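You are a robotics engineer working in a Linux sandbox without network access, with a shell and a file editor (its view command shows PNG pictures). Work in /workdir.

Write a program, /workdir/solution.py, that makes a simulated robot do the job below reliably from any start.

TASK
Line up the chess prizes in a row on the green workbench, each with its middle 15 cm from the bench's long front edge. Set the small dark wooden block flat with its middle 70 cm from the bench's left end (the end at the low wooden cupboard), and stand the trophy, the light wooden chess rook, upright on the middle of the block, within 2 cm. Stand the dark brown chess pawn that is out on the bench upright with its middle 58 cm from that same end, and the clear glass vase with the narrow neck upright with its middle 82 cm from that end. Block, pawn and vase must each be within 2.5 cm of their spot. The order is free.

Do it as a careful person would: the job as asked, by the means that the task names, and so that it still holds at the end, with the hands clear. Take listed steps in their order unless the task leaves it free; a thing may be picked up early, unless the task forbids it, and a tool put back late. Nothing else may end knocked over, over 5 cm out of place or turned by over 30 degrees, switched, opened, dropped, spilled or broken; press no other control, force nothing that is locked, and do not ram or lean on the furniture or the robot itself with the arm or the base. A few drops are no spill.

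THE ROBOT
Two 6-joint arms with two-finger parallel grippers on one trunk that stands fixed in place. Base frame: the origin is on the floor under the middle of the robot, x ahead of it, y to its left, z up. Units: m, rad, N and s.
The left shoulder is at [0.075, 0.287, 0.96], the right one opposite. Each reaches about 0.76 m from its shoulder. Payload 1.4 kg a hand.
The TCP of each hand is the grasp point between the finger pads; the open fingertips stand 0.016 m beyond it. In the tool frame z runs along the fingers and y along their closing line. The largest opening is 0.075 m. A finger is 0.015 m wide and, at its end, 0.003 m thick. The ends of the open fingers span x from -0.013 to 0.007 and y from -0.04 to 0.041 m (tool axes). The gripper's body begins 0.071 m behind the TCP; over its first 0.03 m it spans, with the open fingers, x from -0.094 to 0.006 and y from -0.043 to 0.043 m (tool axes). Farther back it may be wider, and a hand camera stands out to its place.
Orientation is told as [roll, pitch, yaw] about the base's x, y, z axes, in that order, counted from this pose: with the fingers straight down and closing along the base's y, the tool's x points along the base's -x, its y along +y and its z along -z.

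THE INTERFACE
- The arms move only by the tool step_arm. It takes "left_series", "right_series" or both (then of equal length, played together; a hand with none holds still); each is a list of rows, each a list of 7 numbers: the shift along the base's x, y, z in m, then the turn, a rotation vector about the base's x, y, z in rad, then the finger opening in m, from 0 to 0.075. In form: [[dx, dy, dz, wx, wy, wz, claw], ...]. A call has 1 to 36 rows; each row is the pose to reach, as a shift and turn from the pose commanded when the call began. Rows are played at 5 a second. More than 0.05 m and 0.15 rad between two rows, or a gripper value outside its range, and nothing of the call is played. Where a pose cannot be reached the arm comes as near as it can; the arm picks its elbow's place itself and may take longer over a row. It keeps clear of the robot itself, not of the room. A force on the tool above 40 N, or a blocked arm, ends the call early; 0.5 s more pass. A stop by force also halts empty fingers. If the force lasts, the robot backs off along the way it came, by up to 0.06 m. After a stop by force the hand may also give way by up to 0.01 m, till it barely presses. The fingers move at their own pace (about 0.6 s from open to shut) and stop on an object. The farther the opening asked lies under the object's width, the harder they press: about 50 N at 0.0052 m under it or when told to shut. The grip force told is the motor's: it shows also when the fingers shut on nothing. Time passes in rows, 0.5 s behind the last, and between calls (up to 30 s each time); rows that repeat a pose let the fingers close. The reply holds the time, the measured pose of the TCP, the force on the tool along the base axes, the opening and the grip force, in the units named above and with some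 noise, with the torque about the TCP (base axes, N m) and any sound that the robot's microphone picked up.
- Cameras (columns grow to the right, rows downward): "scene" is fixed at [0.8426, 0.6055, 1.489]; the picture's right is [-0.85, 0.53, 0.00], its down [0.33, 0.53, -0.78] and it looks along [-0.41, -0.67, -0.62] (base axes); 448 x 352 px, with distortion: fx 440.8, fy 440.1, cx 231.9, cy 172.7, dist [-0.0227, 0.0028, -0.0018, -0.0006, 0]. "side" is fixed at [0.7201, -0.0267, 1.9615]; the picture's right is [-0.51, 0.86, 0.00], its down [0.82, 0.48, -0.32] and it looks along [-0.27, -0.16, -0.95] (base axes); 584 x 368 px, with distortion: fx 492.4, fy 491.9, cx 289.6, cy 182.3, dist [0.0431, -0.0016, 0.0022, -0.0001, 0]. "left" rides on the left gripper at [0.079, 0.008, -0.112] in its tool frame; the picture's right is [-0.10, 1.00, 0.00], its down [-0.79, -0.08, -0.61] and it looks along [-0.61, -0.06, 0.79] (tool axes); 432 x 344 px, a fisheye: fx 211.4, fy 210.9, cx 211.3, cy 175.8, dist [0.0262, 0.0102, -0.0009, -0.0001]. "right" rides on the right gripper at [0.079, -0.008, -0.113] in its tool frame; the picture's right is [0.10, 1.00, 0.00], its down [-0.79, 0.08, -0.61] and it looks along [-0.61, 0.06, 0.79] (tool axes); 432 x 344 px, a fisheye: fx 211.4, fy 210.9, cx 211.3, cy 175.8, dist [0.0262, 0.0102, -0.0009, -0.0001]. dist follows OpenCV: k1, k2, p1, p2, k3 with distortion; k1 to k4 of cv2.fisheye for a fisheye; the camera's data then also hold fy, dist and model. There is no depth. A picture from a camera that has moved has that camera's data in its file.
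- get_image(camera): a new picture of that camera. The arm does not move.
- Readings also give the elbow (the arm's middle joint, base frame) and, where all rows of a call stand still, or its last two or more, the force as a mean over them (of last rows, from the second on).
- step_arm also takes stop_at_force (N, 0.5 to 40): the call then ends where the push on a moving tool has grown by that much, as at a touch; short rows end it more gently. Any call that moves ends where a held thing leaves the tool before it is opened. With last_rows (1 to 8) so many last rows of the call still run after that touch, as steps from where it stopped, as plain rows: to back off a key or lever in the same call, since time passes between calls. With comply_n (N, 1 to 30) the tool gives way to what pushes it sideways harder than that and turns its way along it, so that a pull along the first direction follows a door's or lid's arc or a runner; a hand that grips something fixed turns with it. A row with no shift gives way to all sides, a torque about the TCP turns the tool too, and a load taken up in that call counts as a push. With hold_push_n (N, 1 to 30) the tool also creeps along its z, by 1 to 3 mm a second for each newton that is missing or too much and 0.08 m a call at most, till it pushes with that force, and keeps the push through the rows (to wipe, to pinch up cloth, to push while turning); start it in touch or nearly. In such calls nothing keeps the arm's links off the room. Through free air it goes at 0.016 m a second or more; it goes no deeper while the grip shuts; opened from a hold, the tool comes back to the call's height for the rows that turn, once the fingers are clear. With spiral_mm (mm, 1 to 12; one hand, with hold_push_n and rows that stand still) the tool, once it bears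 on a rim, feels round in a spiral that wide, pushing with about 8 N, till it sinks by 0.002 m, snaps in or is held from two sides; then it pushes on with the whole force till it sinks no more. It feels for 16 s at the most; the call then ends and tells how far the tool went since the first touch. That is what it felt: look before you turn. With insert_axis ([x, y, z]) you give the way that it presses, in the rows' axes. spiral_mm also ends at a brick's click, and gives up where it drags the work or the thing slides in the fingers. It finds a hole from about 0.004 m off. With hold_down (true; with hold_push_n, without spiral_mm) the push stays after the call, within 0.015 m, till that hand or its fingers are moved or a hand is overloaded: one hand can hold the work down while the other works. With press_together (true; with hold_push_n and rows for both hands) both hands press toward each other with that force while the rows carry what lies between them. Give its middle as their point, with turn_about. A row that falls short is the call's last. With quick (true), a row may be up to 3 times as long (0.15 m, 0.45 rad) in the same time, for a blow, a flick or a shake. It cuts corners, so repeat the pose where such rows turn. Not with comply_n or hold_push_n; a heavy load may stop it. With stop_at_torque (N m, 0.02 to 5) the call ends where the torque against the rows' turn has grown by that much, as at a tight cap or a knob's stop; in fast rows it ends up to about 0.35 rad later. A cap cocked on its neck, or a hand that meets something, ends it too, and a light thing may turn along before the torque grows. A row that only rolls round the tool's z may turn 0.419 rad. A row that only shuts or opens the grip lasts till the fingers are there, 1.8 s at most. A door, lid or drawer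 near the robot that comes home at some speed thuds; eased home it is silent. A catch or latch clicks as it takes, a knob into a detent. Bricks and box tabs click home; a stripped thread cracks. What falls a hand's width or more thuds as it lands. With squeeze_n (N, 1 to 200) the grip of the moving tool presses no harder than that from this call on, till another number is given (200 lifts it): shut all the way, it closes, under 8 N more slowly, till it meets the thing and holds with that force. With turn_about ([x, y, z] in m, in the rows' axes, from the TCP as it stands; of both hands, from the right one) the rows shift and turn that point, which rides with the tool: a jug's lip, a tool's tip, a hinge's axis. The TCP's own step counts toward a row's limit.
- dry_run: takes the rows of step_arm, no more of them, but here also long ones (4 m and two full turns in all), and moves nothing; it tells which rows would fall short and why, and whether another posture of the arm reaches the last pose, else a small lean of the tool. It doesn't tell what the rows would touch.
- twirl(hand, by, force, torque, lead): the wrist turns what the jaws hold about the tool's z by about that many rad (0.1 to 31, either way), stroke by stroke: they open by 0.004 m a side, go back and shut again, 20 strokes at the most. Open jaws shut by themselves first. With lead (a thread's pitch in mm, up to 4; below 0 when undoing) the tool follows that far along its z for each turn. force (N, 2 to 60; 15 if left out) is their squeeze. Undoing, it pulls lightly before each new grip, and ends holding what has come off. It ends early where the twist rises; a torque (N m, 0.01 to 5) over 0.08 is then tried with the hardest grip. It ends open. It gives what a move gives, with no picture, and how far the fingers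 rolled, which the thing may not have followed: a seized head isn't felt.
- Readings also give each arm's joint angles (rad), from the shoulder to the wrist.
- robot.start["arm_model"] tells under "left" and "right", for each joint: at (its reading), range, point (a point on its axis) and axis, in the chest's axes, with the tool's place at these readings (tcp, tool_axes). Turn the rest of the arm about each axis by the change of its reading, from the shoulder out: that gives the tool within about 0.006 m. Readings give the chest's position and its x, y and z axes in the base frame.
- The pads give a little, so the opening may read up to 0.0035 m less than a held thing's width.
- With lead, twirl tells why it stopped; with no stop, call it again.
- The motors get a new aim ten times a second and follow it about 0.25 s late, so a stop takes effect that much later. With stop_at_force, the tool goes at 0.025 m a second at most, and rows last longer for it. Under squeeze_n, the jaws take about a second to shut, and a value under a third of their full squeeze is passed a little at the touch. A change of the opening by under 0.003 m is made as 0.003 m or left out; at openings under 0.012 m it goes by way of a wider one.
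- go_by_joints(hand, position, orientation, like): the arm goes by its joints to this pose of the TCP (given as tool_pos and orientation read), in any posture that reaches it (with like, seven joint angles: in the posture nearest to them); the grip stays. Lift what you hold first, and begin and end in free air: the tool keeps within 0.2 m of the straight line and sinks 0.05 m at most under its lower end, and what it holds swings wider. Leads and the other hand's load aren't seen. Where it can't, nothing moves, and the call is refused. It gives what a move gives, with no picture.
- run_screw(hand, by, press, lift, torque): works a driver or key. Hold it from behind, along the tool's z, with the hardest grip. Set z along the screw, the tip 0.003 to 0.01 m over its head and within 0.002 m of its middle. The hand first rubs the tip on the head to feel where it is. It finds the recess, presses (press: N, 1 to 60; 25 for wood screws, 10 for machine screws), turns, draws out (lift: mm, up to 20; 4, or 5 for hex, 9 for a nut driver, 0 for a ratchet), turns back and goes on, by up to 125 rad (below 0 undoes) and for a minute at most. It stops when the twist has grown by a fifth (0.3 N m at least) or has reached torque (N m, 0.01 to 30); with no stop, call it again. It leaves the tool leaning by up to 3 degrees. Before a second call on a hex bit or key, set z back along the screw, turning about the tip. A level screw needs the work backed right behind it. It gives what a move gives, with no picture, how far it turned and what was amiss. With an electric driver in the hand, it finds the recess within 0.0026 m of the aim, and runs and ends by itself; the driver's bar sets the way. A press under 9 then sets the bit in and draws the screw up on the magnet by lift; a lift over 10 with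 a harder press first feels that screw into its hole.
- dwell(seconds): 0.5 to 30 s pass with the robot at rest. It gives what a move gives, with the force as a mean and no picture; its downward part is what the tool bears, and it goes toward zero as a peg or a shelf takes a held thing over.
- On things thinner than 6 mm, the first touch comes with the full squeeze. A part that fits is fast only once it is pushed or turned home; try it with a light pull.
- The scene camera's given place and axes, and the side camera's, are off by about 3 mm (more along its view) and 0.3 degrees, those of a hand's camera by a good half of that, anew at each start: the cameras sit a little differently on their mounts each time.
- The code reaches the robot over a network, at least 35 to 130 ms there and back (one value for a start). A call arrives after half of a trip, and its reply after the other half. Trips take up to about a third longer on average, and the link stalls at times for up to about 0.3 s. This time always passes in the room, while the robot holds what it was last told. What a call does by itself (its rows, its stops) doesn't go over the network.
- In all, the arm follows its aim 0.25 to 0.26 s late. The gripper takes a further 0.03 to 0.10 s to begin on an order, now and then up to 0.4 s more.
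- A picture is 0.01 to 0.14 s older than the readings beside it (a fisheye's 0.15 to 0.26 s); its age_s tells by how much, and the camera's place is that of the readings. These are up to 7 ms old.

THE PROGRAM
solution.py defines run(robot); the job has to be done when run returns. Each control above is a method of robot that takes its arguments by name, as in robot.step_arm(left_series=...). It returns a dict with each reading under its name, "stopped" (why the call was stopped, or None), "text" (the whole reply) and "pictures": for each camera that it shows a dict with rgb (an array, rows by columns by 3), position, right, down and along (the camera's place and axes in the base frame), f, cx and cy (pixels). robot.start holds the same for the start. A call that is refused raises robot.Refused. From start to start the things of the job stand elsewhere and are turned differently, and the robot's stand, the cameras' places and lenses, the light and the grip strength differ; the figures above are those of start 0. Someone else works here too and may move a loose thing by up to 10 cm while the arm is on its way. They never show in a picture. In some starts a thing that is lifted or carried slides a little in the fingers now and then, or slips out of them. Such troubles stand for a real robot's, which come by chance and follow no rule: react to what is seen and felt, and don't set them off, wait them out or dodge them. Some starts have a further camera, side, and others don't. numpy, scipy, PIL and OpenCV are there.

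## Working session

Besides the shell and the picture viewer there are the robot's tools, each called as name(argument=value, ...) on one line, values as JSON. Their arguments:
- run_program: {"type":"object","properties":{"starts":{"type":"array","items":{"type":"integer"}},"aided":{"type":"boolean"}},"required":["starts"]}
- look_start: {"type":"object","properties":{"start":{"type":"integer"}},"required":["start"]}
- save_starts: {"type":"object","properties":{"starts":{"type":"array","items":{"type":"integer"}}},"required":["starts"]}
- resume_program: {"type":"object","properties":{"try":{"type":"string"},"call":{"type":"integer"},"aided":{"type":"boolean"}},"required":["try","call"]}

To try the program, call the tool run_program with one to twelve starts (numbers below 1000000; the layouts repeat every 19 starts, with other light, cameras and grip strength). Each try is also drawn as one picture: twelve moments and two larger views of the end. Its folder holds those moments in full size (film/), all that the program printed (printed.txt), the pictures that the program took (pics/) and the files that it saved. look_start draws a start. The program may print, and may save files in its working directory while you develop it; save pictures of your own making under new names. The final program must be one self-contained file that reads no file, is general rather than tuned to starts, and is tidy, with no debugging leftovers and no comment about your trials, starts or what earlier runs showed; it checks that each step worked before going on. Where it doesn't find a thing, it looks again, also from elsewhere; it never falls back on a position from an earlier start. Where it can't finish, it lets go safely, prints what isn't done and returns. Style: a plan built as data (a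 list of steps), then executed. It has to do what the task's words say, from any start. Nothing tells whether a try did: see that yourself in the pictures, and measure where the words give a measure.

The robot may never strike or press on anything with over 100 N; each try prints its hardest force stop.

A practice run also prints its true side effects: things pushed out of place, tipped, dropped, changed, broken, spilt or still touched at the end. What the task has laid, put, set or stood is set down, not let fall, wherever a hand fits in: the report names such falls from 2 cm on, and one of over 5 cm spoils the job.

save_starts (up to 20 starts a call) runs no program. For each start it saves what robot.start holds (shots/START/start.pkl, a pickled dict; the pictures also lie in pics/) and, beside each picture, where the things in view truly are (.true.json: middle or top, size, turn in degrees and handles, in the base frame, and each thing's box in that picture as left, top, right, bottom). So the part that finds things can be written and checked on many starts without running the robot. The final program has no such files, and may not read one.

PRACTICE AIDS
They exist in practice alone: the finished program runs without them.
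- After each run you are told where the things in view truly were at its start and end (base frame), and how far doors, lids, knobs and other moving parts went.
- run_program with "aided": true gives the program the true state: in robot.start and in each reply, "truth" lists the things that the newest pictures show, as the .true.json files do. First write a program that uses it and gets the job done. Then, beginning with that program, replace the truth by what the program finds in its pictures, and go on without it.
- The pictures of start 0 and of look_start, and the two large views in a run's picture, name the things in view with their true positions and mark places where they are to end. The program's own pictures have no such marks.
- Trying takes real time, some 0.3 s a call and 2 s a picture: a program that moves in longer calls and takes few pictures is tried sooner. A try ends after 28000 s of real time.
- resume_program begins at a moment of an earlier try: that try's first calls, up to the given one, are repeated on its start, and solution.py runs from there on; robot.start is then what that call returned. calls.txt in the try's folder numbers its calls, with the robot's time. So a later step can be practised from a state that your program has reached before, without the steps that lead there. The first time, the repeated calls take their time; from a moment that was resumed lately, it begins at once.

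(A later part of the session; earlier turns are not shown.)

```bash
cd /workdir && cat src/a_base.py src/b_shapes.py src/b2_kin.py
```

```text
"""Line up the chess prizes on the green workbench.

The cameras keep one belief about the bench, the four things and the hands' own errors.
From it a list of transfers is planned; each is carried out under the eye of the hand's
camera and checked, and the rest is planned anew from what is then seen.
"""
import copy
import itertools
from dataclasses import dataclass, replace
from functools import cached_property

import cv2
import numpy as np
from scipy.ndimage import map_coordinates
from scipy.spatial.transform import Rotation

SIDES = ("left", "right")
UP = np.array([0.0, 0.0, 1.0])
BENCH_TOP = 0.80
BENCH_SLAB = 0.03


# ------------------------------------------------------------------------------ the job

@dataclass(frozen=True)
class Goal:
    """A thing stands so far from the bench's left end, or on another thing."""
    name: str
    tolerance: float
    from_end: float = None
    on: str = None


FROM_FRONT_EDGE = 0.15
JOB = (
    Goal("block", 0.025, from_end=0.70),
    Goal("rook", 0.020, on="block"),
    Goal("pawn", 0.025, from_end=0.58),
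    Goal("vase", 0.025, from_end=0.82),
)


class Trouble(Exception):
    """A step did not work out."""


# ----------------------------------------------------------------------------- geometry

def turn(vector):
    """Rotation matrices of rotation vectors."""
    vector = np.asarray(vector, float)
    matrices = Rotation.from_rotvec(vector.reshape(-1, 3)).as_matrix()
    return matrices.reshape(vector.shape[:-1] + (3, 3))


def turn_vector(matrix):
    """Rotation vectors of rotation matrices."""
    vectors = Rotation.from_matrix(matrix.reshape(-1, 3, 3)).as_rotvec()
    return vectors.reshape(matrix.shape[:-1])


def pose_of(position=(0, 0, 0), rotation=np.eye(3)):
    """Homogeneous poses; both arguments may be stacks."""
    position = np.asarray(position, float)
    pose = np.zeros(np.broadcast_shapes(position.shape[:-1], rotation.shape[:-2]) + (4, 4))
    pose[..., :3, :3], pose[..., :3, 3], pose[..., 3, 3] = rotation, position, 1
    return pose


def place(pose, points):
    """Points of a body, as they lie when the body has this pose (or these poses)."""
    return points @ np.swapaxes(pose[..., :3, :3], -1, -2) + pose[..., None, :3, 3]


def moved(pose, shift=(0, 0, 0), twist=(0, 0, 0)):
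    """The pose shifted, and turned about its own origin, along the base's axes."""
    return pose_of(pose[..., :3, 3] + shift, turn(twist) @ pose[..., :3, :3])


def motion(start, end):
    """The shift and the turn that lead from one pose to another, as six numbers."""
    twist = turn_vector(end[..., :3, :3] @ np.swapaxes(start[..., :3, :3], -1, -2))
    return np.concatenate([end[..., :3, 3] - start[..., :3, 3], twist], -1)


def along_path(waypoints, stride, swing):
    """Poses from behind the first waypoint to the last, so many m and rad apart at most."""
    poses = []
    for start, end in itertools.pairwise(waypoints):
        step = motion(start, end)
        count = max(np.linalg.norm(step[:3]) / stride, np.linalg.norm(step[3:]) / swing)
        shares = np.linspace(0, 1, int(count) + 2)[1:, None]
        poses.append(moved(start, shares * step[:3], shares * step[3:]))
    return np.concatenate(poses)


def tool_pose(position, yaw, lean):
    """The hand heads toward yaw, its fingers swung forward from straight down by lean."""
    fingers_down = np.diag([-1.0, 1.0, -1.0])
    heading = turn(np.multiply.outer(yaw, UP))
    return pose_of(position, heading @ turn(np.multiply.outer(lean, [0, -1, 0])) @ fingers_down)


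def upright(rotation):
    """The rotation with its z axis set straight up by the shortest way."""
    axis = np.cross(rotation[:, 2], UP)
    return turn(axis * np.arccos(np.clip(rotation[2, 2], -1, 1)) / (np.linalg.norm(axis) + 1e-12)) @ rotation


def tipped(tilt, heading):
    """Rotations that tilt the z axis from straight up toward a heading."""
    return turn(np.multiply.outer(heading, UP)) @ turn(np.multiply.outer(tilt, [0, 1, 0]))


def heading_of(vectors):
    return np.arctan2(vectors[..., 1], vectors[..., 0])


def lies(pose):
    return pose[2, 2] < 0.7


def grid(*axes):
    """All combinations of the axes' values, one a row."""
    return np.stack(np.meshgrid(*axes, indexing="ij"), -1).reshape(-1, len(axes))


# --------------------------------------------------------------------------- the things

@dataclass(frozen=True)
class Shape:
    """A body about a vertical axis, round or square, with its origin under its foot.

    Fallen, it lies flat at the first of its tilts, or leans on the block's edge at the second.
    """
    profile_mm: tuple
    grip_height: float
    grip_width: float
    fallen_tilts: tuple = ()
    square: bool = False
    glass: bool = False
    lightness: tuple = ()
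    warmth: float = 0.0
    redness: float = 0.0

    @cached_property
    def profile(self):
        """Heights and radii, from the foot up."""
        return np.array(self.profile_mm, float).T / 1000

    @property
    def height(self):
        return self.profile[0, -1]

    @property
    def radius(self):
        return self.profile[1].max()

    @property
    def middle(self):
        return self.height / 2 * UP

    @property
    def sure_match(self):
        """A match of outline and colour that nothing else reaches by chance."""
        return 0.5 if self.glass else 0.7

    def skin(self, heights, count):
        """Rings of so many points on the surface, at these heights."""
        angles = np.arange(count) * 2 * np.pi / count
        ring = np.stack([np.cos(angles), np.sin(angles)], -1)
        if self.square:
            ring /= np.abs(ring).max(-1, keepdims=True)
        across = np.interp(heights, *self.profile)[:, None, None] * ring
        return np.dstack([across, np.repeat(heights[:, None], count, 1)])

    @cached_property
    def cloud(self):
        return self.skin(np.linspace(0, self.height, int(self.height / 0.012) + 2), 16).reshape(-1, 3)

    @cached_property
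    def rings(self):
        return self.skin(self.profile[0], 32)

    @cached_property
    def fine_skin(self):
        return self.skin(np.linspace(0, self.height, 24), 32).reshape(-1, 3)

    @cached_property
    def core(self):
        """Points well inside the body, more of them where it is wide."""
        heights = np.linspace(0, self.height, 50)
        bulk = np.cumsum(np.interp(heights, *self.profile) ** 2)
        levels = np.interp(np.linspace(0.08, 0.92, 6), bulk / bulk[-1], heights)
        return self.skin(levels, 8).reshape(-1, 3)[::3] * [0.72, 0.72, 1]

    def lowest(self, poses):
        return place(poses, self.rings[:, ::4].reshape(-1, 3))[..., 2].min(-1)

    def grounded(self, poses, level):
        """The poses raised or sunk until the body touches the ground at a level."""
        return moved(poses, np.multiply.outer(level - self.lowest(poses), UP))

    def resting(self, spots, rotations):
        """The poses in which the body, so turned, touches the ground with its middle over the spots."""
        return self.grounded(pose_of(spots - rotations @ self.middle, rotations), spots[..., 2])

    def at_rest(self, rotation):
        """How the body comes to rest from about this rotation: upright, or fallen."""
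        if not (self.fallen_tilts and lies(rotation)):
            return upright(rotation)
        tilt = min(self.fallen_tilts, key=lambda tilt: abs(np.cos(tilt) - rotation[2, 2]))
        return tipped(tilt, heading_of(rotation[:, 2]))

    def distance(self, points):
        """How far points, given in the body's frame, are from it; room over a flat top counts double."""
        across = np.abs(points[..., :2])
        if self.square:
            aside = np.linalg.norm(np.maximum(across - self.radius, 0), axis=-1)
        else:
            heights = self.profile[0]
            widest_above = np.maximum.accumulate(self.profile[1, ::-1])[::-1]
            radius = np.interp(points[..., 2] - 0.012, heights, widest_above)
            aside = np.maximum(np.hypot(across[..., 0], across[..., 1]) - radius, 0)
        beyond = np.maximum(np.abs(points[..., 2] - self.height / 2) - self.height / 2, 0)
        return np.hypot(aside, (1 + self.square) * beyond)


SHAPES = {
    "block": Shape(((0, 24.3), (20, 24.3)),
                   grip_height=0.021, grip_width=0.05, square=True, lightness=(0.1, 0.2, 1.3, 1.7), warmth=0.2, redness=1.2),
    "rook": Shape(((0, 15.5), (4, 15.8), (10, 13), (15, 9.9), (22, 8.7), (35, 8.5), (42, 12.2), (56, 12)),
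                  grip_height=0.04, grip_width=0.0237, fallen_tilts=(1.63, 1.12), lightness=(0.6, 0.85, 2.6, 3.2), warmth=0.3, redness=1.12),
    "pawn": Shape(((0, 13.3), (4, 13.2), (10, 10.3), (15, 7.2), (28, 4.8), (30.5, 8), (33, 4.8), (36, 7), (40, 7.6),
                   (45, 6.1), (48, 1.5)),
                  grip_height=0.034, grip_width=0.0153, fallen_tilts=(1.73,), lightness=(0.05, 0.1, 0.85, 1.1), warmth=0.08),
    "vase": Shape(((0, 28), (10, 32.6), (20, 33.7), (44, 31.9), (62, 21.5), (78, 11.5), (88, 8.6), (130, 8.4), (150, 12)),
                  grip_height=0.118, grip_width=0.021, glass=True),
}


def hand_parts(opening):
    """Points on the two fingers, the gripper's body, the camera and the wrist, in the tool frame."""
    finger = np.concatenate([
        grid(np.linspace(0.007, -0.013 - 0.081 * share ** 1.3, 2 + int(5 * share)),
             opening / 2 + np.array([0, 0.004 + 0.022 * share ** 1.5]), [0.016 - 0.08 * share])
        for share in np.linspace(0, 1, 9)])
    body = grid(np.linspace(-0.094, 0.006, 7), np.linspace(-0.043, 0.043, 6), [-0.07])
    camera = np.concatenate([grid([0.072, 0.085, 0.1], [-0.018, 0, 0.018], [-0.106, -0.132]),
                             grid([0.01, 0.03, 0.05], [0], [-0.112])])
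    wrist = np.concatenate([grid([-0.078, -0.043, -0.008], [-0.035, 0, 0.035], [-0.1, -0.13, -0.16, -0.2, -0.24]),
                            grid([-0.125, -0.1], [-0.035, 0, 0.035], [-0.13, -0.165, -0.2])])
    return finger, finger * [1, -1, 1], body, camera, wrist


def hand_cloud(opening):
    return np.concatenate(hand_parts(opening))


def without(layout, name):
    return {other: pose for other, pose in layout.items() if other != name}


def ground_level(points, layout):
    """The height of what a thing would stand on at these points: the bench or the block."""
    levels = np.full(len(points), BENCH_TOP)
    if "block" in layout:
        across = np.abs(place(np.linalg.inv(layout["block"]), points)[:, :2]).max(1)
        levels[across < SHAPES["block"].radius] += SHAPES["block"].height
    return levels


def clearance(poses, cloud, layout):
    """For each pose of a cloud, its least distance from the things of a layout; a fallen one may be brushed."""
    gap = np.full(len(poses), np.inf)
    for name, pose in layout.items():
        points = place(np.linalg.inv(pose) @ poses, cloud)
        gap = np.minimum(gap, SHAPES[name].distance(points).min(-1) + 0.005 * lies(pose))
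    return gap


# --------------------------------------------------------------------- the arms' joints

class Kinematics:
    """An arm's six moving joints, for stacks of postures."""

    WEIGHTS = np.array([1, 1, 1, 0.25, 0.25, 0.25])

    def __init__(self, start, side):
        model = start["arm_model"][side]
        chest = pose_of(start["chest position"], np.array(start["chest axes"]).T)
        self.moving = [low < high for low, high in model["range"]]
        self.rest = np.array(model["at"])[self.moving]
        self.low, self.high = np.array(model["range"])[self.moving].T
        self.points = place(chest, np.array(model["point"])[self.moving])
        self.axes = np.array(model["axis"])[self.moving] @ chest[:3, :3].T
        tool_axes = Rotation.from_matrix(np.array(model["tool_axes"]).T).as_matrix()
        self.tool = chest @ pose_of(model["tcp"], tool_axes)
        self.rest_jacobian = self.forward(self.rest)[1]

    def forward(self, angles):
        """The tool's poses and Jacobians."""
        link = pose_of(np.zeros(angles.shape[:-1] + (3,)))
        points, axes = [], []
        for point, axis, change in zip(self.points, self.axes, (angles - self.rest).T):
            points.append(link[..., :3, :3] @ point + link[..., :3, 3])
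            axes.append(link[..., :3, :3] @ axis)
            rotation = turn(np.multiply.outer(change, axis))
            link = link @ pose_of(point - rotation @ point, rotation)
        tool = link @ self.tool
        axes = np.stack(axes, -1)
        levers = tool[..., :3, 3:] - np.stack(points, -1)
        return tool, np.concatenate([np.cross(axes, levers, axis=-2), axes], -2)

    def inverse(self, poses, offsets=0):
        """Joint readings for the poses, if the joints are off by so much; also Jacobians, and which are reached."""
        angles = np.tile(self.rest, (len(poses), 1))
        jacobians = np.zeros((len(poses), 6, 6))
        busy = np.arange(len(poses))
        for _ in range(25):
            tool, jacobians[busy] = self.forward(angles[busy] + offsets)
            miss = motion(tool, poses[busy]) * self.WEIGHTS
            unsolved = np.linalg.norm(miss, axis=1) > 1e-4
            busy, miss = busy[unsolved], miss[unsolved]
            if not len(busy):
                break
            slope = jacobians[busy] * self.WEIGHTS[:, None]
            back = np.swapaxes(slope, 1, 2)
            step = (back @ np.linalg.solve(slope @ back + 1e-4 * np.eye(6), miss[..., None]))[..., 0]
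            step /= np.maximum(1, np.abs(step).max(1, keepdims=True) / 0.4)
            angles[busy] = np.clip(angles[busy] + step, self.low, self.high)
        return angles, jacobians, ~np.isin(np.arange(len(poses)), busy)

    def strain(self, angles, jacobians, reached):
        """0 for an easy posture, 1 and more near a joint's limit or full stretch, infinite beyond."""
        room = np.minimum(angles - self.low, self.high - angles).min(1)
        agility = np.linalg.svd(jacobians * self.WEIGHTS[:, None], compute_uv=False)[:, -1]
        strain = np.maximum(np.interp(room, [0, 0.08, 0.35], [4, 1, 0]),
                            np.interp(agility, [0.01, 0.035, 0.07], [10, 1, 0]))
        return np.where(reached, strain, np.inf)

    def bearing(self, position):
        """The direction in which the arm stretches toward a position."""
        return heading_of(position - self.points[0])
```

```bash
cd /workdir && cat src/c1_view.py src/c2_belief.py
```

```text
# ------------------------------------------------------------------------- the pictures

def ramp(values, low, high):
    return np.clip((values - low) / (high - low), 0, 1)


def blurred(image, sigma):
    return cv2.GaussianBlur(image.astype(np.float32), (0, 0), sigma)


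def camera_pose(picture):
    axes = np.array([picture["right"], picture["down"], picture["along"]]).T
    return pose_of(picture["position"], Rotation.from_matrix(axes).as_matrix())


class View:
    """A picture with its lens, its camera's pose, and how each pixel differs from the green."""

    def __init__(self, picture):
        self.pose = self.told_pose = camera_pose(picture)
        self.focal = np.array([picture["f"], picture.get("fy", picture["f"])])
        self.centre = np.array([picture["cx"], picture["cy"]])
        self.lens = np.array(picture.get("dist", np.zeros(5)), float)
        self.fisheye = picture.get("model") == "fisheye"
        red, green, blue = np.moveaxis(blurred(picture["rgb"], 0.7), -1, 0)
        self.redness = (red + 1) / (green + 2)
        bench = blurred((self.redness < 0.42) & (green > 15), 1) > 0.95

        def of_bench(image):
            usual = np.median(image[bench]) if bench.any() else 1.0
            return (blurred(image * bench, 14) + 0.002 * usual) / (blurred(bench, 14) + 0.002)

        self.cover = 1 - (green - red) / of_bench(green - red)
        self.veil = self.redness - of_bench(self.redness)
        self.lightness = red / of_bench(green)
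        self.brightness = np.log(red + green + blue + 40)
        self.warmth = (red - blue) / (green + 2)
        self.usable = (blurred(picture["rgb"].max(-1) < 6, 2) < 0.3).astype(np.float32)

    def pixels(self, points):
        """Where points of the base frame show."""
        x, y, z = np.moveaxis((points - self.pose[:3, 3]) @ self.pose[:3, :3], -1, 0)
        k = self.lens
        if self.fisheye:
            off_axis = np.hypot(x, y) + 1e-12
            angle = np.arctan2(off_axis, z)
            scale = angle * np.polyval([*k[3::-1], 1], angle ** 2) / off_axis
            return np.stack([x * scale, y * scale], -1) * self.focal + self.centre
        x, y = np.clip(np.array([x, y]) / np.maximum(z, 1e-3), -1.5, 1.5)
        r2 = x * x + y * y
        scale = np.polyval([k[4], k[1], k[0], 1], r2) + 2 * (k[2] * y + k[3] * x)
        return np.stack([x * scale + k[3] * r2, y * scale + k[2] * r2], -1) * self.focal + self.centre

    def sample(self, image, pixels):
        """An image's values at pixels; 0 outside of it."""
        return map_coordinates(image, [pixels[..., 1], pixels[..., 0]], order=1)

    def pixel_size(self, point):
        return np.linalg.norm(point - self.pose[:3, 3], axis=-1) / self.focal[0]

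    def behind(self, bodies, margin=3):
        """This view without the pixels that some convex bodies cover."""
        view = copy.copy(self)
        view.usable = self.usable.copy()
        for points in bodies:
            hull = cv2.convexHull(self.pixels(points).round().astype(np.int32))
            cv2.fillConvexPoly(view.usable, hull, 0)
            cv2.polylines(view.usable, [hull], True, 0, 2 * margin)
        return view

    def edges(self, pixels, normals, reach, glass=False):
        """How far out along its normal each pixel has a body's edge, and how much that edge counts.

        An edge against the green counts 1, one against anything else a half, none 0.
        """
        offsets = np.arange(-reach - 2.5, reach + 2.6, 0.5)
        probes = pixels[:, None] + offsets[:, None] * normals[:, None]

        def inner_and_outer(image, near, far):
            values = self.sample(image, probes)
            return np.roll(values, near, 1), np.roll(values, -far, 1)

        inner, outer = inner_and_outer(self.redness, 3, 5)
        on_green = outer < 0.6
        fitting = np.where(on_green, inner - outer > (0.1 if glass else 0.25), glass | (inner > 0.9))
        fitting &= np.minimum(*inner_and_outer(self.usable, 3, 5)) > 0.99
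        darker = -np.subtract(*inner_and_outer(self.brightness, 2, 2))
        drop = np.subtract(*inner_and_outer(self.veil if glass else self.cover, 2, 2))
        drop = np.where(on_green, drop, 0.5 * (darker if glass else np.abs(darker)))
        before, after = np.roll(drop, 1, 1), np.roll(drop, -1, 1)
        fitting &= (drop >= before) & (drop > after) & (np.abs(offsets) <= reach)
        merit = fitting * np.minimum(drop, 0.25 if glass else 0.6) * np.exp(-0.5 * (offsets / reach) ** 2)
        best = np.arange(len(pixels)), merit.argmax(1)
        between = 0.25 * (after - before)[best] / np.maximum((2 * drop - before - after)[best], 1e-6)
        worth = (merit[best] > (0.05 if glass else 0.12)) * np.where(on_green[best], 1, 0.5)
        return offsets[best[1]] + np.clip(between, -0.25, 0.25), worth


def find_border(view, origin, along, inward, spans, leeway):
    """Two points far apart on a straight border of the green, near a line; or None."""
    offsets = np.arange(-leeway, leeway, 0.002)
    line = origin + spans[:, None] * along

    def across(points):
        pixels = view.pixels(points)
        normals = view.pixels(points + 0.001 * inward) - pixels
        return pixels, normals / (np.linalg.norm(normals, axis=-1, keepdims=True) + 1e-9)

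    pixels, normals = across(line[:, None] + offsets[:, None] * inward)
    green = ramp(view.redness, 0.7, 0.5)
    evidence = np.prod([view.sample(view.usable * (green if step > 0 else 1 - green), pixels + step * normals)
                        for step in (-9, -2, 2, 5)], 0)
    centred = spans - spans.mean()
    slants = np.arange(-0.2, 0.2, 0.002 / centred[-1])
    rows, columns = np.indices(evidence.shape)
    votes = np.array([map_coordinates(evidence, [rows, columns + slant * centred[:, None] / 0.002], order=1).sum(0)
                      for slant in slants])
    slant, offset = np.unravel_index(votes.argmax(), votes.shape)
    line = line + (offsets[offset] + slants[slant] * centred)[:, None] * inward

    pixels, normals = across(line)
    metres = 0.001 / np.maximum(np.linalg.norm(view.pixels(line + 0.001 * inward) - pixels, axis=1), 1e-9)
    shifts, worth = view.edges(pixels, normals, 4)
    good = (worth == 1) & (metres < 0.012)
    for slack in (3, 1.5, 1, 1):
        if good.sum() < 10:
            return None
        fitted = np.polyval(np.polyfit(centred[good], (shifts * metres)[good], 1, w=1 / metres[good]), centred)
        good &= np.abs(shifts - fitted / metres) < slack
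    return (line + fitted[:, None] * inward)[good][[1, -2]] if good.sum() >= 10 else None


def outline(view, shape, pose):
    """Points on a thing's outline in a view, with their pixels and outward normals."""
    rings = place(pose, shape.rings.reshape(-1, 3))
    pixels = view.pixels(rings)
    corner = pixels.min(0) - 1
    zoom = 300 / np.ptp(pixels, axis=0).max()
    drawn = ((pixels - corner) * zoom).round().astype(np.int32).reshape(len(shape.rings), -1, 2)
    mask = np.zeros(drawn.reshape(-1, 2).max(0)[::-1] + 3, np.uint8)
    for lower, upper in itertools.pairwise(drawn):
        cv2.fillConvexPoly(mask, cv2.convexHull(np.concatenate([lower, upper])), 1)
    border = max(cv2.findContours(mask, cv2.RETR_EXTERNAL, cv2.CHAIN_APPROX_NONE)[0], key=len)[:, 0]
    picks = np.linspace(0, len(border), 72, endpoint=False).astype(int)
    tangents = border[(picks + 5) % len(border)] - border[picks - 5]
    normals = tangents[:, ::-1] * [-1, 1] / np.linalg.norm(tangents, axis=1, keepdims=True)
    on_border = border[picks] / zoom + corner
    skin = place(pose, shape.fine_skin)
    nearest = np.linalg.norm(view.pixels(skin) - on_border[:, None], axis=-1).argmin(1)
    return skin[nearest], on_border, normals


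@dataclass
class Sighting:
    """A thing as one view shows it; the spread is that of its middle."""
    pose: np.ndarray
    spread: np.ndarray
    match: float


def fit_outline(view, shape, guess, leeway):
    """Lay the thing's outline on the picture's edges; leeway is the guess's, for six freedoms."""
    centred = pose_of(shape.middle)
    start = middle = guess @ centred
    size = view.pixel_size(start[:3, 3])
    prior = np.diag(np.asarray(leeway, float) ** -2)
    for reach in (0.007, 0.005, 0.003, 0.002, 0.002):
        points, pixels, normals = outline(view, shape, middle @ np.linalg.inv(centred))
        offsets, worth = view.edges(pixels, normals, np.ceil(reach / size + 1), shape.glass)
        nudged = np.stack([view.pixels(points + 1e-4 * axis) - view.pixels(points) for axis in np.eye(3)], 1)
        by_shift = (nudged * normals[:, None]).sum(-1) / 1e-4
        slope = np.hstack([by_shift, np.cross(points - middle[:3, 3], by_shift)])
        slack = 0.5 + 0.0005 / size
        step = np.zeros(6)
        for softness in (4, 2, 1, 1):
            weights = worth ** 2 / (1 + ((offsets - slope @ step) / (softness * slack)) ** 2) / (1.2 * slack) ** 2
            knowledge = slope.T @ (weights[:, None] * slope) + prior
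            step = np.linalg.solve(knowledge, slope.T @ (weights * offsets) - prior @ motion(start, middle))
        middle = moved(middle, step[:3], step[3:])
    agreeing = np.minimum(1.7 * worth, 1) * (np.abs(offsets - slope @ step) < 1.3 * slack)
    match = agreeing.mean() / max(view.sample(view.usable, pixels + 2 * normals).mean(), 0.6)
    return Sighting(middle @ np.linalg.inv(centred), np.linalg.inv(knowledge)[:3, :3], match)


def colour_fit(view, shape, poses):
    """For each pose, how much the picture shows the thing's colour there."""
    core = view.pixels(place(poses, shape.core))
    weights = view.sample(view.usable, core)
    share_seen = np.minimum(weights.mean(1) / 0.3, 1)

    def mean(image):
        return (view.sample(image, core) * weights).sum(1) / (weights.sum(1) + 1e-6)

    if shape.glass:
        return share_seen * mean(ramp(view.veil, 0.08, 0.22) * (1 - 0.5 * ramp(view.redness, 0.88, 1.0)))
    return (share_seen * mean(ramp(view.cover, 0.5, 0.9) * ramp(view.redness, 0.45, 0.8))
            * np.interp(mean(view.lightness), shape.lightness, [0, 1, 1, 0])
            * np.interp(mean(view.warmth) - shape.warmth, [-0.2, 0], [0, 1])
            * np.interp(mean(view.redness) - shape.redness, [-0.12, 0], [0.45, 1]))


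def likeness(view, shape, poses):
    """For each pose, how much the picture shows the thing's colour there and green around it."""
    inside = colour_fit(view, shape, poses)
    scores = np.zeros(len(poses))
    likely = inside > 0.35
    middles = place(poses[likely], shape.middle[None])
    sight = middles - view.pose[:3, 3]
    across = np.cross(sight, UP + 1e-3)
    upward = np.cross(across, sight)
    across, upward = (v / np.linalg.norm(v, axis=-1, keepdims=True) for v in (across, upward))
    angles = np.linspace(0, 2 * np.pi, 16, endpoint=False)[:, None]
    outward = np.cos(angles) * across + np.sin(angles) * upward
    hull = place(poses[likely], shape.cloud)
    farthest = np.take_along_axis(hull, (outward @ np.swapaxes(hull, 1, 2)).argmax(-1)[..., None], 1)
    around = view.pixels(farthest + outward * (0.002 + 2 * view.pixel_size(middles))[..., None])
    weights = view.sample(view.usable, around)
    green = (view.sample(ramp(view.veil, 0.3, 0.12), around) * weights).sum(1) / (weights.sum(1) + 1e-6)
    scores[likely] = inside[likely] * (0.3 + 0.7 * green)
    return scores


def search(view, shape, poses, leeway):
    """The best sighting of a thing near any of these poses, or None."""
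    scores = likeness(view, shape, poses)
    middles = place(poses, shape.middle[None])[:, 0]
    sightings = []
    while len(sightings) < 4 and scores.max(initial=0) > 0.25:
        best = scores.argmax()
        sighting = fit_outline(view, shape, poses[best], leeway)
        sighting.match *= colour_fit(view, shape, sighting.pose[None])[0] ** 0.5
        sightings.append(sighting)
        if sighting.match > 0.75:
            break
        scores[np.linalg.norm(middles - middles[best], axis=1) < 0.012] = 0
    return max(sightings, key=lambda sighting: sighting.match, default=None)


# --------------------------------------------------------------------------- the belief

DRIFT = np.array(3 * [0.002] + 3 * [0.005])
DRIFT_LENGTH = 0.2
HELD_LEEWAY = (0.0015, 0.0015, 0.0015, 0.02, 0.02, 0.02)
LYING_HANDICAP = 0.12
UNKNOWNS = {
    "front": ([0.4, 0], [0.08, 0.07]),
    "end": ([0.7], [0.1]),
    "scene": (6 * [0], 3 * [0.004] + 3 * [0.006]),
    **{side: (6 * [0], DRIFT) for side in SIDES},
    **{f"{side} joints": (6 * [0], 3 * [0.013] + 3 * [0.045]) for side in SIDES},
    **{f"{side} base": (3 * [0], 3 * [0.005]) for side in SIDES},
    **{name: (3 * [0], 3 * [1]) for name in SHAPES},
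}


class Belief:
    """A Kalman filter over the bench's edges, the things' middles and the errors of hands and camera.

    A hand is off its reading by steady errors of its arm's joints and base, and by a drift as it moves.
    """

    def __init__(self, start):
        self.kinematics = {side: Kinematics(start, side) for side in SIDES}
        guesses, leeways = zip(*UNKNOWNS.values())
        self.state = np.concatenate(guesses).astype(float)
        self.spread = np.diag(np.concatenate(leeways) ** 2)
        borders = np.cumsum([0, *map(len, guesses)])
        self.parts = {name: slice(*pair) for name, pair in zip(UNKNOWNS, itertools.pairwise(borders))}
        self.rotations = {}
        self.edges_seen = set()

    def part(self, name, state=None):
        return (self.state if state is None else state)[..., self.parts[name]]

    def linearised(self, measure, state):
        """The value and the slope of a function of the state."""
        values = measure(state + 1e-6 * np.eye(len(state) + 1, len(state), -1))
        return values[0], (values[1:] - values[0]).T / 1e-6

    def doubt(self, measure):
        """The largest standard deviation of a function of the state."""
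        _, slope = self.linearised(measure, self.state)
        return np.sqrt(np.linalg.eigvalsh(slope @ self.spread @ slope.T)[-1])

    def learn(self, misfit, spread):
        """Take in that a function of the state is zero, unless that is too surprising."""
        state = self.state
        for _ in range(3):
            value, slope = self.linearised(misfit, state)
            news = -value - slope @ (self.state - state)
            weight = np.linalg.inv(slope @ self.spread @ slope.T + spread)
            gain = self.spread @ slope.T @ weight
            state = self.state + gain @ news
        if news @ weight @ news > 20:
            return False
        kept = np.eye(len(state)) - gain @ slope
        self.state, self.spread = state, kept @ self.spread @ kept.T + gain @ spread @ gain.T
        return True

    def fade(self, name, share, towards, leeway):
        """Keep only a share of what is known about a part; the rest is a fresh guess."""
        part = self.parts[name]
        self.state[part] = share * self.state[part] + (1 - share) * towards
        self.spread[part] *= share
        self.spread[:, part] *= share
        self.spread[part, part] += (1 - share ** 2) * np.diag(np.square(leeway))

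    def hand_moved(self, side, step):
        way = np.linalg.norm(step[:3]) + 0.25 * np.linalg.norm(step[3:])
        self.fade(side, np.exp(-way / DRIFT_LENGTH), 0, DRIFT)

    def drifted(self, name, pose, state=None):
        drift = self.part(name, state)
        return moved(pose, drift[..., :3], drift[..., 3:])

    def base_shift(self, side, state=None):
        """How far the whole arm is off; it makes up for what the joints' errors do to the TCP at rest."""
        made_up = self.part(f"{side} joints", state) @ self.kinematics[side].rest_jacobian[:3].T
        return self.part(f"{side} base", state) - made_up

    def hand_error(self, side, angles, state=None):
        """The rigid motion from where these joint readings put the hand to where it is."""
        forward = self.kinematics[side].forward
        true = moved(forward(angles + self.part(f"{side} joints", state))[0], self.base_shift(side, state))
        return self.drifted(side, true, state) @ np.linalg.inv(forward(angles)[0])

    def postures(self, side, poses):
        """The joint readings that bring a hand truly to these poses, their Jacobians, and which are reached."""
        poses = moved(self.drifted(side, poses, -self.state), -self.base_shift(side))
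        return self.kinematics[side].inverse(poses, self.part(f"{side} joints"))

    def read_poses(self, side, poses):
        return np.linalg.inv(self.hand_error(side, self.postures(side, poses)[0])) @ poses

    def bench(self, state=None):
        """The pose of the top's front left corner: x runs inward, -y along the front edge."""
        front, angle = np.moveaxis(self.part("front", state), -1, 0)
        corner = np.stack([front, self.part("end", state)[..., 0], np.full_like(front, BENCH_TOP)], -1)
        return pose_of(rotation=turn(np.multiply.outer(angle, UP))) @ pose_of(corner)

    def on_bench(self, from_front, from_end):
        return place(self.bench(), np.array([[from_front, -from_end, 0]]))[0]

    def from_front(self, point):
        return (point - self.bench()[:3, 3]) @ self.bench()[:3, 0]

    def put(self, name, pose, leeway):
        """Start afresh with a thing that rests about there."""
        self.rotations[name] = pose[:3, :3]
        self.fade(name, 0, place(pose, SHAPES[name].middle[None])[0], [leeway, leeway, 0.0007])

    def forget(self, name):
        self.rotations.pop(name, None)

    @property
    def layout(self):
        """The poses of the things that are known to rest on the bench."""
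        return {name: pose_of(self.part(name) - rotation @ SHAPES[name].middle, rotation)
                for name, rotation in self.rotations.items()}


def resting_leeway(shape, pose, spin):
    """How far a resting thing may be from a guess; its spin shows only if it is square or lies."""
    return 0.02, 0.02, 0.02, 0.04, 0.04, spin if shape.square or lies(pose) else 0.001


class Eyes:
    """Takes pictures and brings the belief up to date with them."""

    def __init__(self, robot, belief, arms):
        self.robot, self.belief, self.arms = robot, belief, arms
        self.mounts = {side: np.linalg.inv(arms[side].read_pose) @ camera_pose(robot.start["pictures"][side])
                       for side in SIDES}
        self.camera = self.view = None
        self.depth = 0.26
        self.may_lie = set()

    def lose(self, name):
        """Forget where a thing is, and reckon from now on that it may have fallen over."""
        self.belief.forget(name)
        if SHAPES[name].fallen_tilts:
            self.may_lie.add(name)

    def viewpoint(self, state=None):
        """Where the last picture was truly taken from."""
        if self.camera not in SIDES:
            return self.belief.drifted(self.camera, self.view.told_pose, state)
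        return self.belief.hand_error(self.camera, self.arms[self.camera].angles, state) @ self.view.told_pose

    def as_viewed(self, points, state):
        """Where points that the view shows would be, if this state were the true one."""
        return place(self.viewpoint(state) @ np.linalg.inv(self.view.pose), points)

    def learn(self, misfit, spread):
        accepted = self.belief.learn(misfit, spread)
        self.view.pose = self.viewpoint()
        return accepted

    def take_picture(self, camera):
        self.camera, self.view = camera, View(self.robot.get_image(camera=camera)["pictures"][camera])
        self.view.pose = self.viewpoint()
        if camera in SIDES:
            tool = self.view.pose @ np.linalg.inv(self.mounts[camera])
            self.view = self.view.behind(place(tool, part) for part in hand_parts(self.arms[camera].width)[:3])

    def look(self, camera, at=None):
        """Take in all that a new picture shows, minding one thing most; tells what was seen."""
        self.take_picture(camera)
        self.measure_edge("front")
        if "front" not in self.belief.edges_seen:
            return set()
        known = self.nearest_first()
        seen = {name for name in known if self.track(name, name == at)}
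        seen |= {name for name in SHAPES if name not in known and self.discover(name)}
        self.measure_edge("end")
        return seen

    def look_at_held(self, side, name, grip):
        """The hand's pose in the frame of the thing that it holds, which may have slid or swung; or None."""
        self.take_picture(side)
        shape, hand = SHAPES[name], self.view.pose @ np.linalg.inv(self.mounts[side])
        view, slides = self.view_of(name, hand[:3, 3]), np.arange(-0.024, 0.0061, 0.002)[:, None] * UP
        best, most = None, 0.3
        for swing in (0, 0.15, -0.15, 0.3, -0.3):
            if most < 1 - 0.7 * abs(swing):
                poses = moved(hand, slides, swing * hand[:3, 1]) @ np.linalg.inv(grip)
                for sighting in (fit_outline(view, shape, poses[-4], HELD_LEEWAY), search(view, shape, poses, HELD_LEEWAY)):
                    if sighting and sighting.match - 0.7 * abs(swing) > most:
                        best, most = np.linalg.inv(sighting.pose) @ hand, sighting.match - 0.7 * abs(swing) + 0.15
        held = hand @ np.linalg.inv(grip if best is None else best)
        self.view = self.view.behind([place(held, shape.cloud)])
        self.measure_edge("front")
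        for other in self.nearest_first():
            self.track(other, other == "block", persist=False)
        return best

    def nearest_first(self):
        return sorted(self.belief.layout, key=lambda name: self.view.pixel_size(self.belief.part(name)))

    def measure_edge(self, edge):
        """Measure the bench's front edge or its left end, if the view looks down on it."""
        bench, eye = self.belief.bench(), self.view.pose[:3, 3]
        axis = ("front", "end").index(edge)
        along, inward = (bench[:3, 1], bench[:3, 0]) if edge == "front" else (bench[:3, 0], -bench[:3, 1])
        height, inside = eye[2] - BENCH_TOP, (eye - bench[:3, 3]) @ inward
        if height < 0.12 or not -0.8 * height < inside < 2.5 * height:
            return
        origin = bench[:3, 3] - (inside < 0) * BENCH_SLAB * UP
        spans = np.arange(0.02, 0.25, 0.01)
        if edge == "front":
            spans = (eye - origin) @ along + np.arange(-2 * height, 2 * height, 0.01)

        def misfit_of(points):
            def misfit(state):
                ends, start = self.as_viewed(points, state), self.viewpoint(state)[..., None, :3, 3]
                hits = start + (ends - start) * (origin[2] - start[..., 2:]) / (ends - start)[..., 2:]
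                return place(np.linalg.inv(self.belief.bench(state)), hits)[..., axis]
            return misfit

        doubt = self.belief.doubt(misfit_of(origin + spans.mean() * along[None]))
        points = find_border(self.view, origin, along, inward, spans, 0.015 + 3 * doubt)
        if points is not None:
            slants = np.linalg.norm(points - eye, axis=1) / height
            if self.learn(misfit_of(points), np.diag((0.001 + 0.6 * slants * self.view.pixel_size(points)) ** 2)):
                self.belief.edges_seen.add(edge)

    def view_of(self, name, point):
        """The view without the other things that are nearer than a point."""
        return self.view.behind(place(pose, SHAPES[other].cloud) for other, pose in without(self.belief.layout, name).items()
                                if self.view.pixel_size(self.belief.part(other)) < self.view.pixel_size(point))

    def track(self, name, minded, persist=True):
        """Look for a thing where it is believed to be; where that place is bare, everywhere."""
        shape, pose, middle = SHAPES[name], self.belief.layout[name], self.belief.part(name)
        view, sight = self.view_of(name, middle), middle - self.view.pose[:3, 3]
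        core = view.pixels(place(pose, shape.core))
        steep = -sight[2] > 0.45 * np.linalg.norm(sight)
        if view.sample(view.usable, core).mean() < 0.3 or shape.radius < 4 * view.pixel_size(middle) or not (minded or steep):
            return False
        doubt = self.belief.doubt(lambda state: self.as_viewed(middle[None], state)[..., 0, :] - self.belief.part(name, state))
        steps = np.linspace(-1, 1, 21) * min(0.008 + 3 * doubt, 0.06)
        sighting = search(view, shape, moved(pose, grid(steps, steps, [0])), resting_leeway(shape, pose, 0.15))
        match = sighting.match if sighting else 0
        if persist and name in self.may_lie and match < 0.85 and self.discover(name, beating=match + 0.05):
            return True
        if match > shape.sure_match - 0.22 and self.take_in(name, sighting):
            return True
        if persist and self.discover(name):
            return True
        if persist and view.sample(view.veil, core).mean() < 0.08:
            self.belief.forget(name)
        return False

    def sweep(self, name):
        """Sightings of a thing from the whole front strip of the bench, for each way in which it may rest."""
        shape, others = SHAPES[name], without(self.belief.layout, name)
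        view = self.view.behind(place(pose, SHAPES[other].cloud) for other, pose in without(others, "block").items())
        bench, eye = self.belief.bench(), view.pose[:3, 3]
        spots = place(bench, grid(np.arange(0, self.depth, 0.005), np.arange(-0.65, 0.65, 0.005) - bench[1, 3], [0]))
        spots[:, 2] = ground_level(spots, others)
        spots = spots[(shape.radius > 4 * view.pixel_size(spots)) & (view.sample(self.view.usable, view.pixels(spots)) > 0)
                      & (np.linalg.norm(spots - eye, axis=1) < np.maximum(3 * (eye[2] - spots[:, 2]), 0.3))]
        if shape.square:
            spots = spots[colour_fit(view, shape, pose_of(spots)) > 0.3]
        ways = [(spots, tipped(0, np.radians(np.arange(0, 90, 15) if shape.square else [0])), 0)]
        if name in self.may_lie:
            covered = spots[view.sample(view.cover, view.pixels(spots + 0.8 * shape.radius * UP)) > 0.5]
            ways += [(covered, tipped(tilt, quarter), LYING_HANDICAP) for tilt in shape.fallen_tilts
                     for quarter in np.radians(np.arange(0, 360, 22.5)).reshape(4, 4)]
        for places, rotations, handicap in ways:
            poses = shape.resting(places[:, None], rotations).reshape(-1, 4, 4)
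            sighting = search(view, shape, poses, resting_leeway(shape, rotations[0], 0.3))
            if sighting:
                yield replace(sighting, match=sighting.match - handicap)

    def discover(self, name, beating=0.0):
        """Start afresh with a thing, if the view shows it anywhere for sure."""
        shape, eye = SHAPES[name], self.view.pose[:3, 3]
        sighting = max(self.sweep(name), key=lambda sighting: sighting.match, default=None)
        if not sighting or sighting.match < max(shape.sure_match, beating):
            return False
        rotation = shape.at_rest(sighting.pose[:3, :3])
        rise = place(shape.resting(np.zeros(3), rotation), shape.middle[None])[0]
        sight = place(sighting.pose, shape.middle[None])[0] - eye
        for level in (BENCH_TOP + SHAPES["block"].height, BENCH_TOP):
            spot = eye - rise + sight * (level + rise[2] - eye[2]) / sight[2]
            if ground_level(spot[None], without(self.belief.layout, name))[0] >= level:
                break
        self.belief.put(name, shape.resting(spot, rotation), 0.1)
        if not self.take_in(name, sighting):
            self.belief.forget(name)
        return name in self.belief.layout

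    def take_in(self, name, sighting):
        middle = place(sighting.pose, SHAPES[name].middle[None])
        sight = middle[0] - self.view.pose[:3, 3]
        spread = 2 * sighting.spread + 0.015 ** 2 * np.outer(sight, sight) + (0.003 ** 2 * sight @ sight + 0.0007 ** 2) * np.eye(3)
        if not self.learn(lambda state: self.as_viewed(middle, state)[..., 0, :] - self.belief.part(name, state), spread):
            return False
        self.belief.rotations[name] = SHAPES[name].at_rest(sighting.pose[:3, :3])
        return True
```

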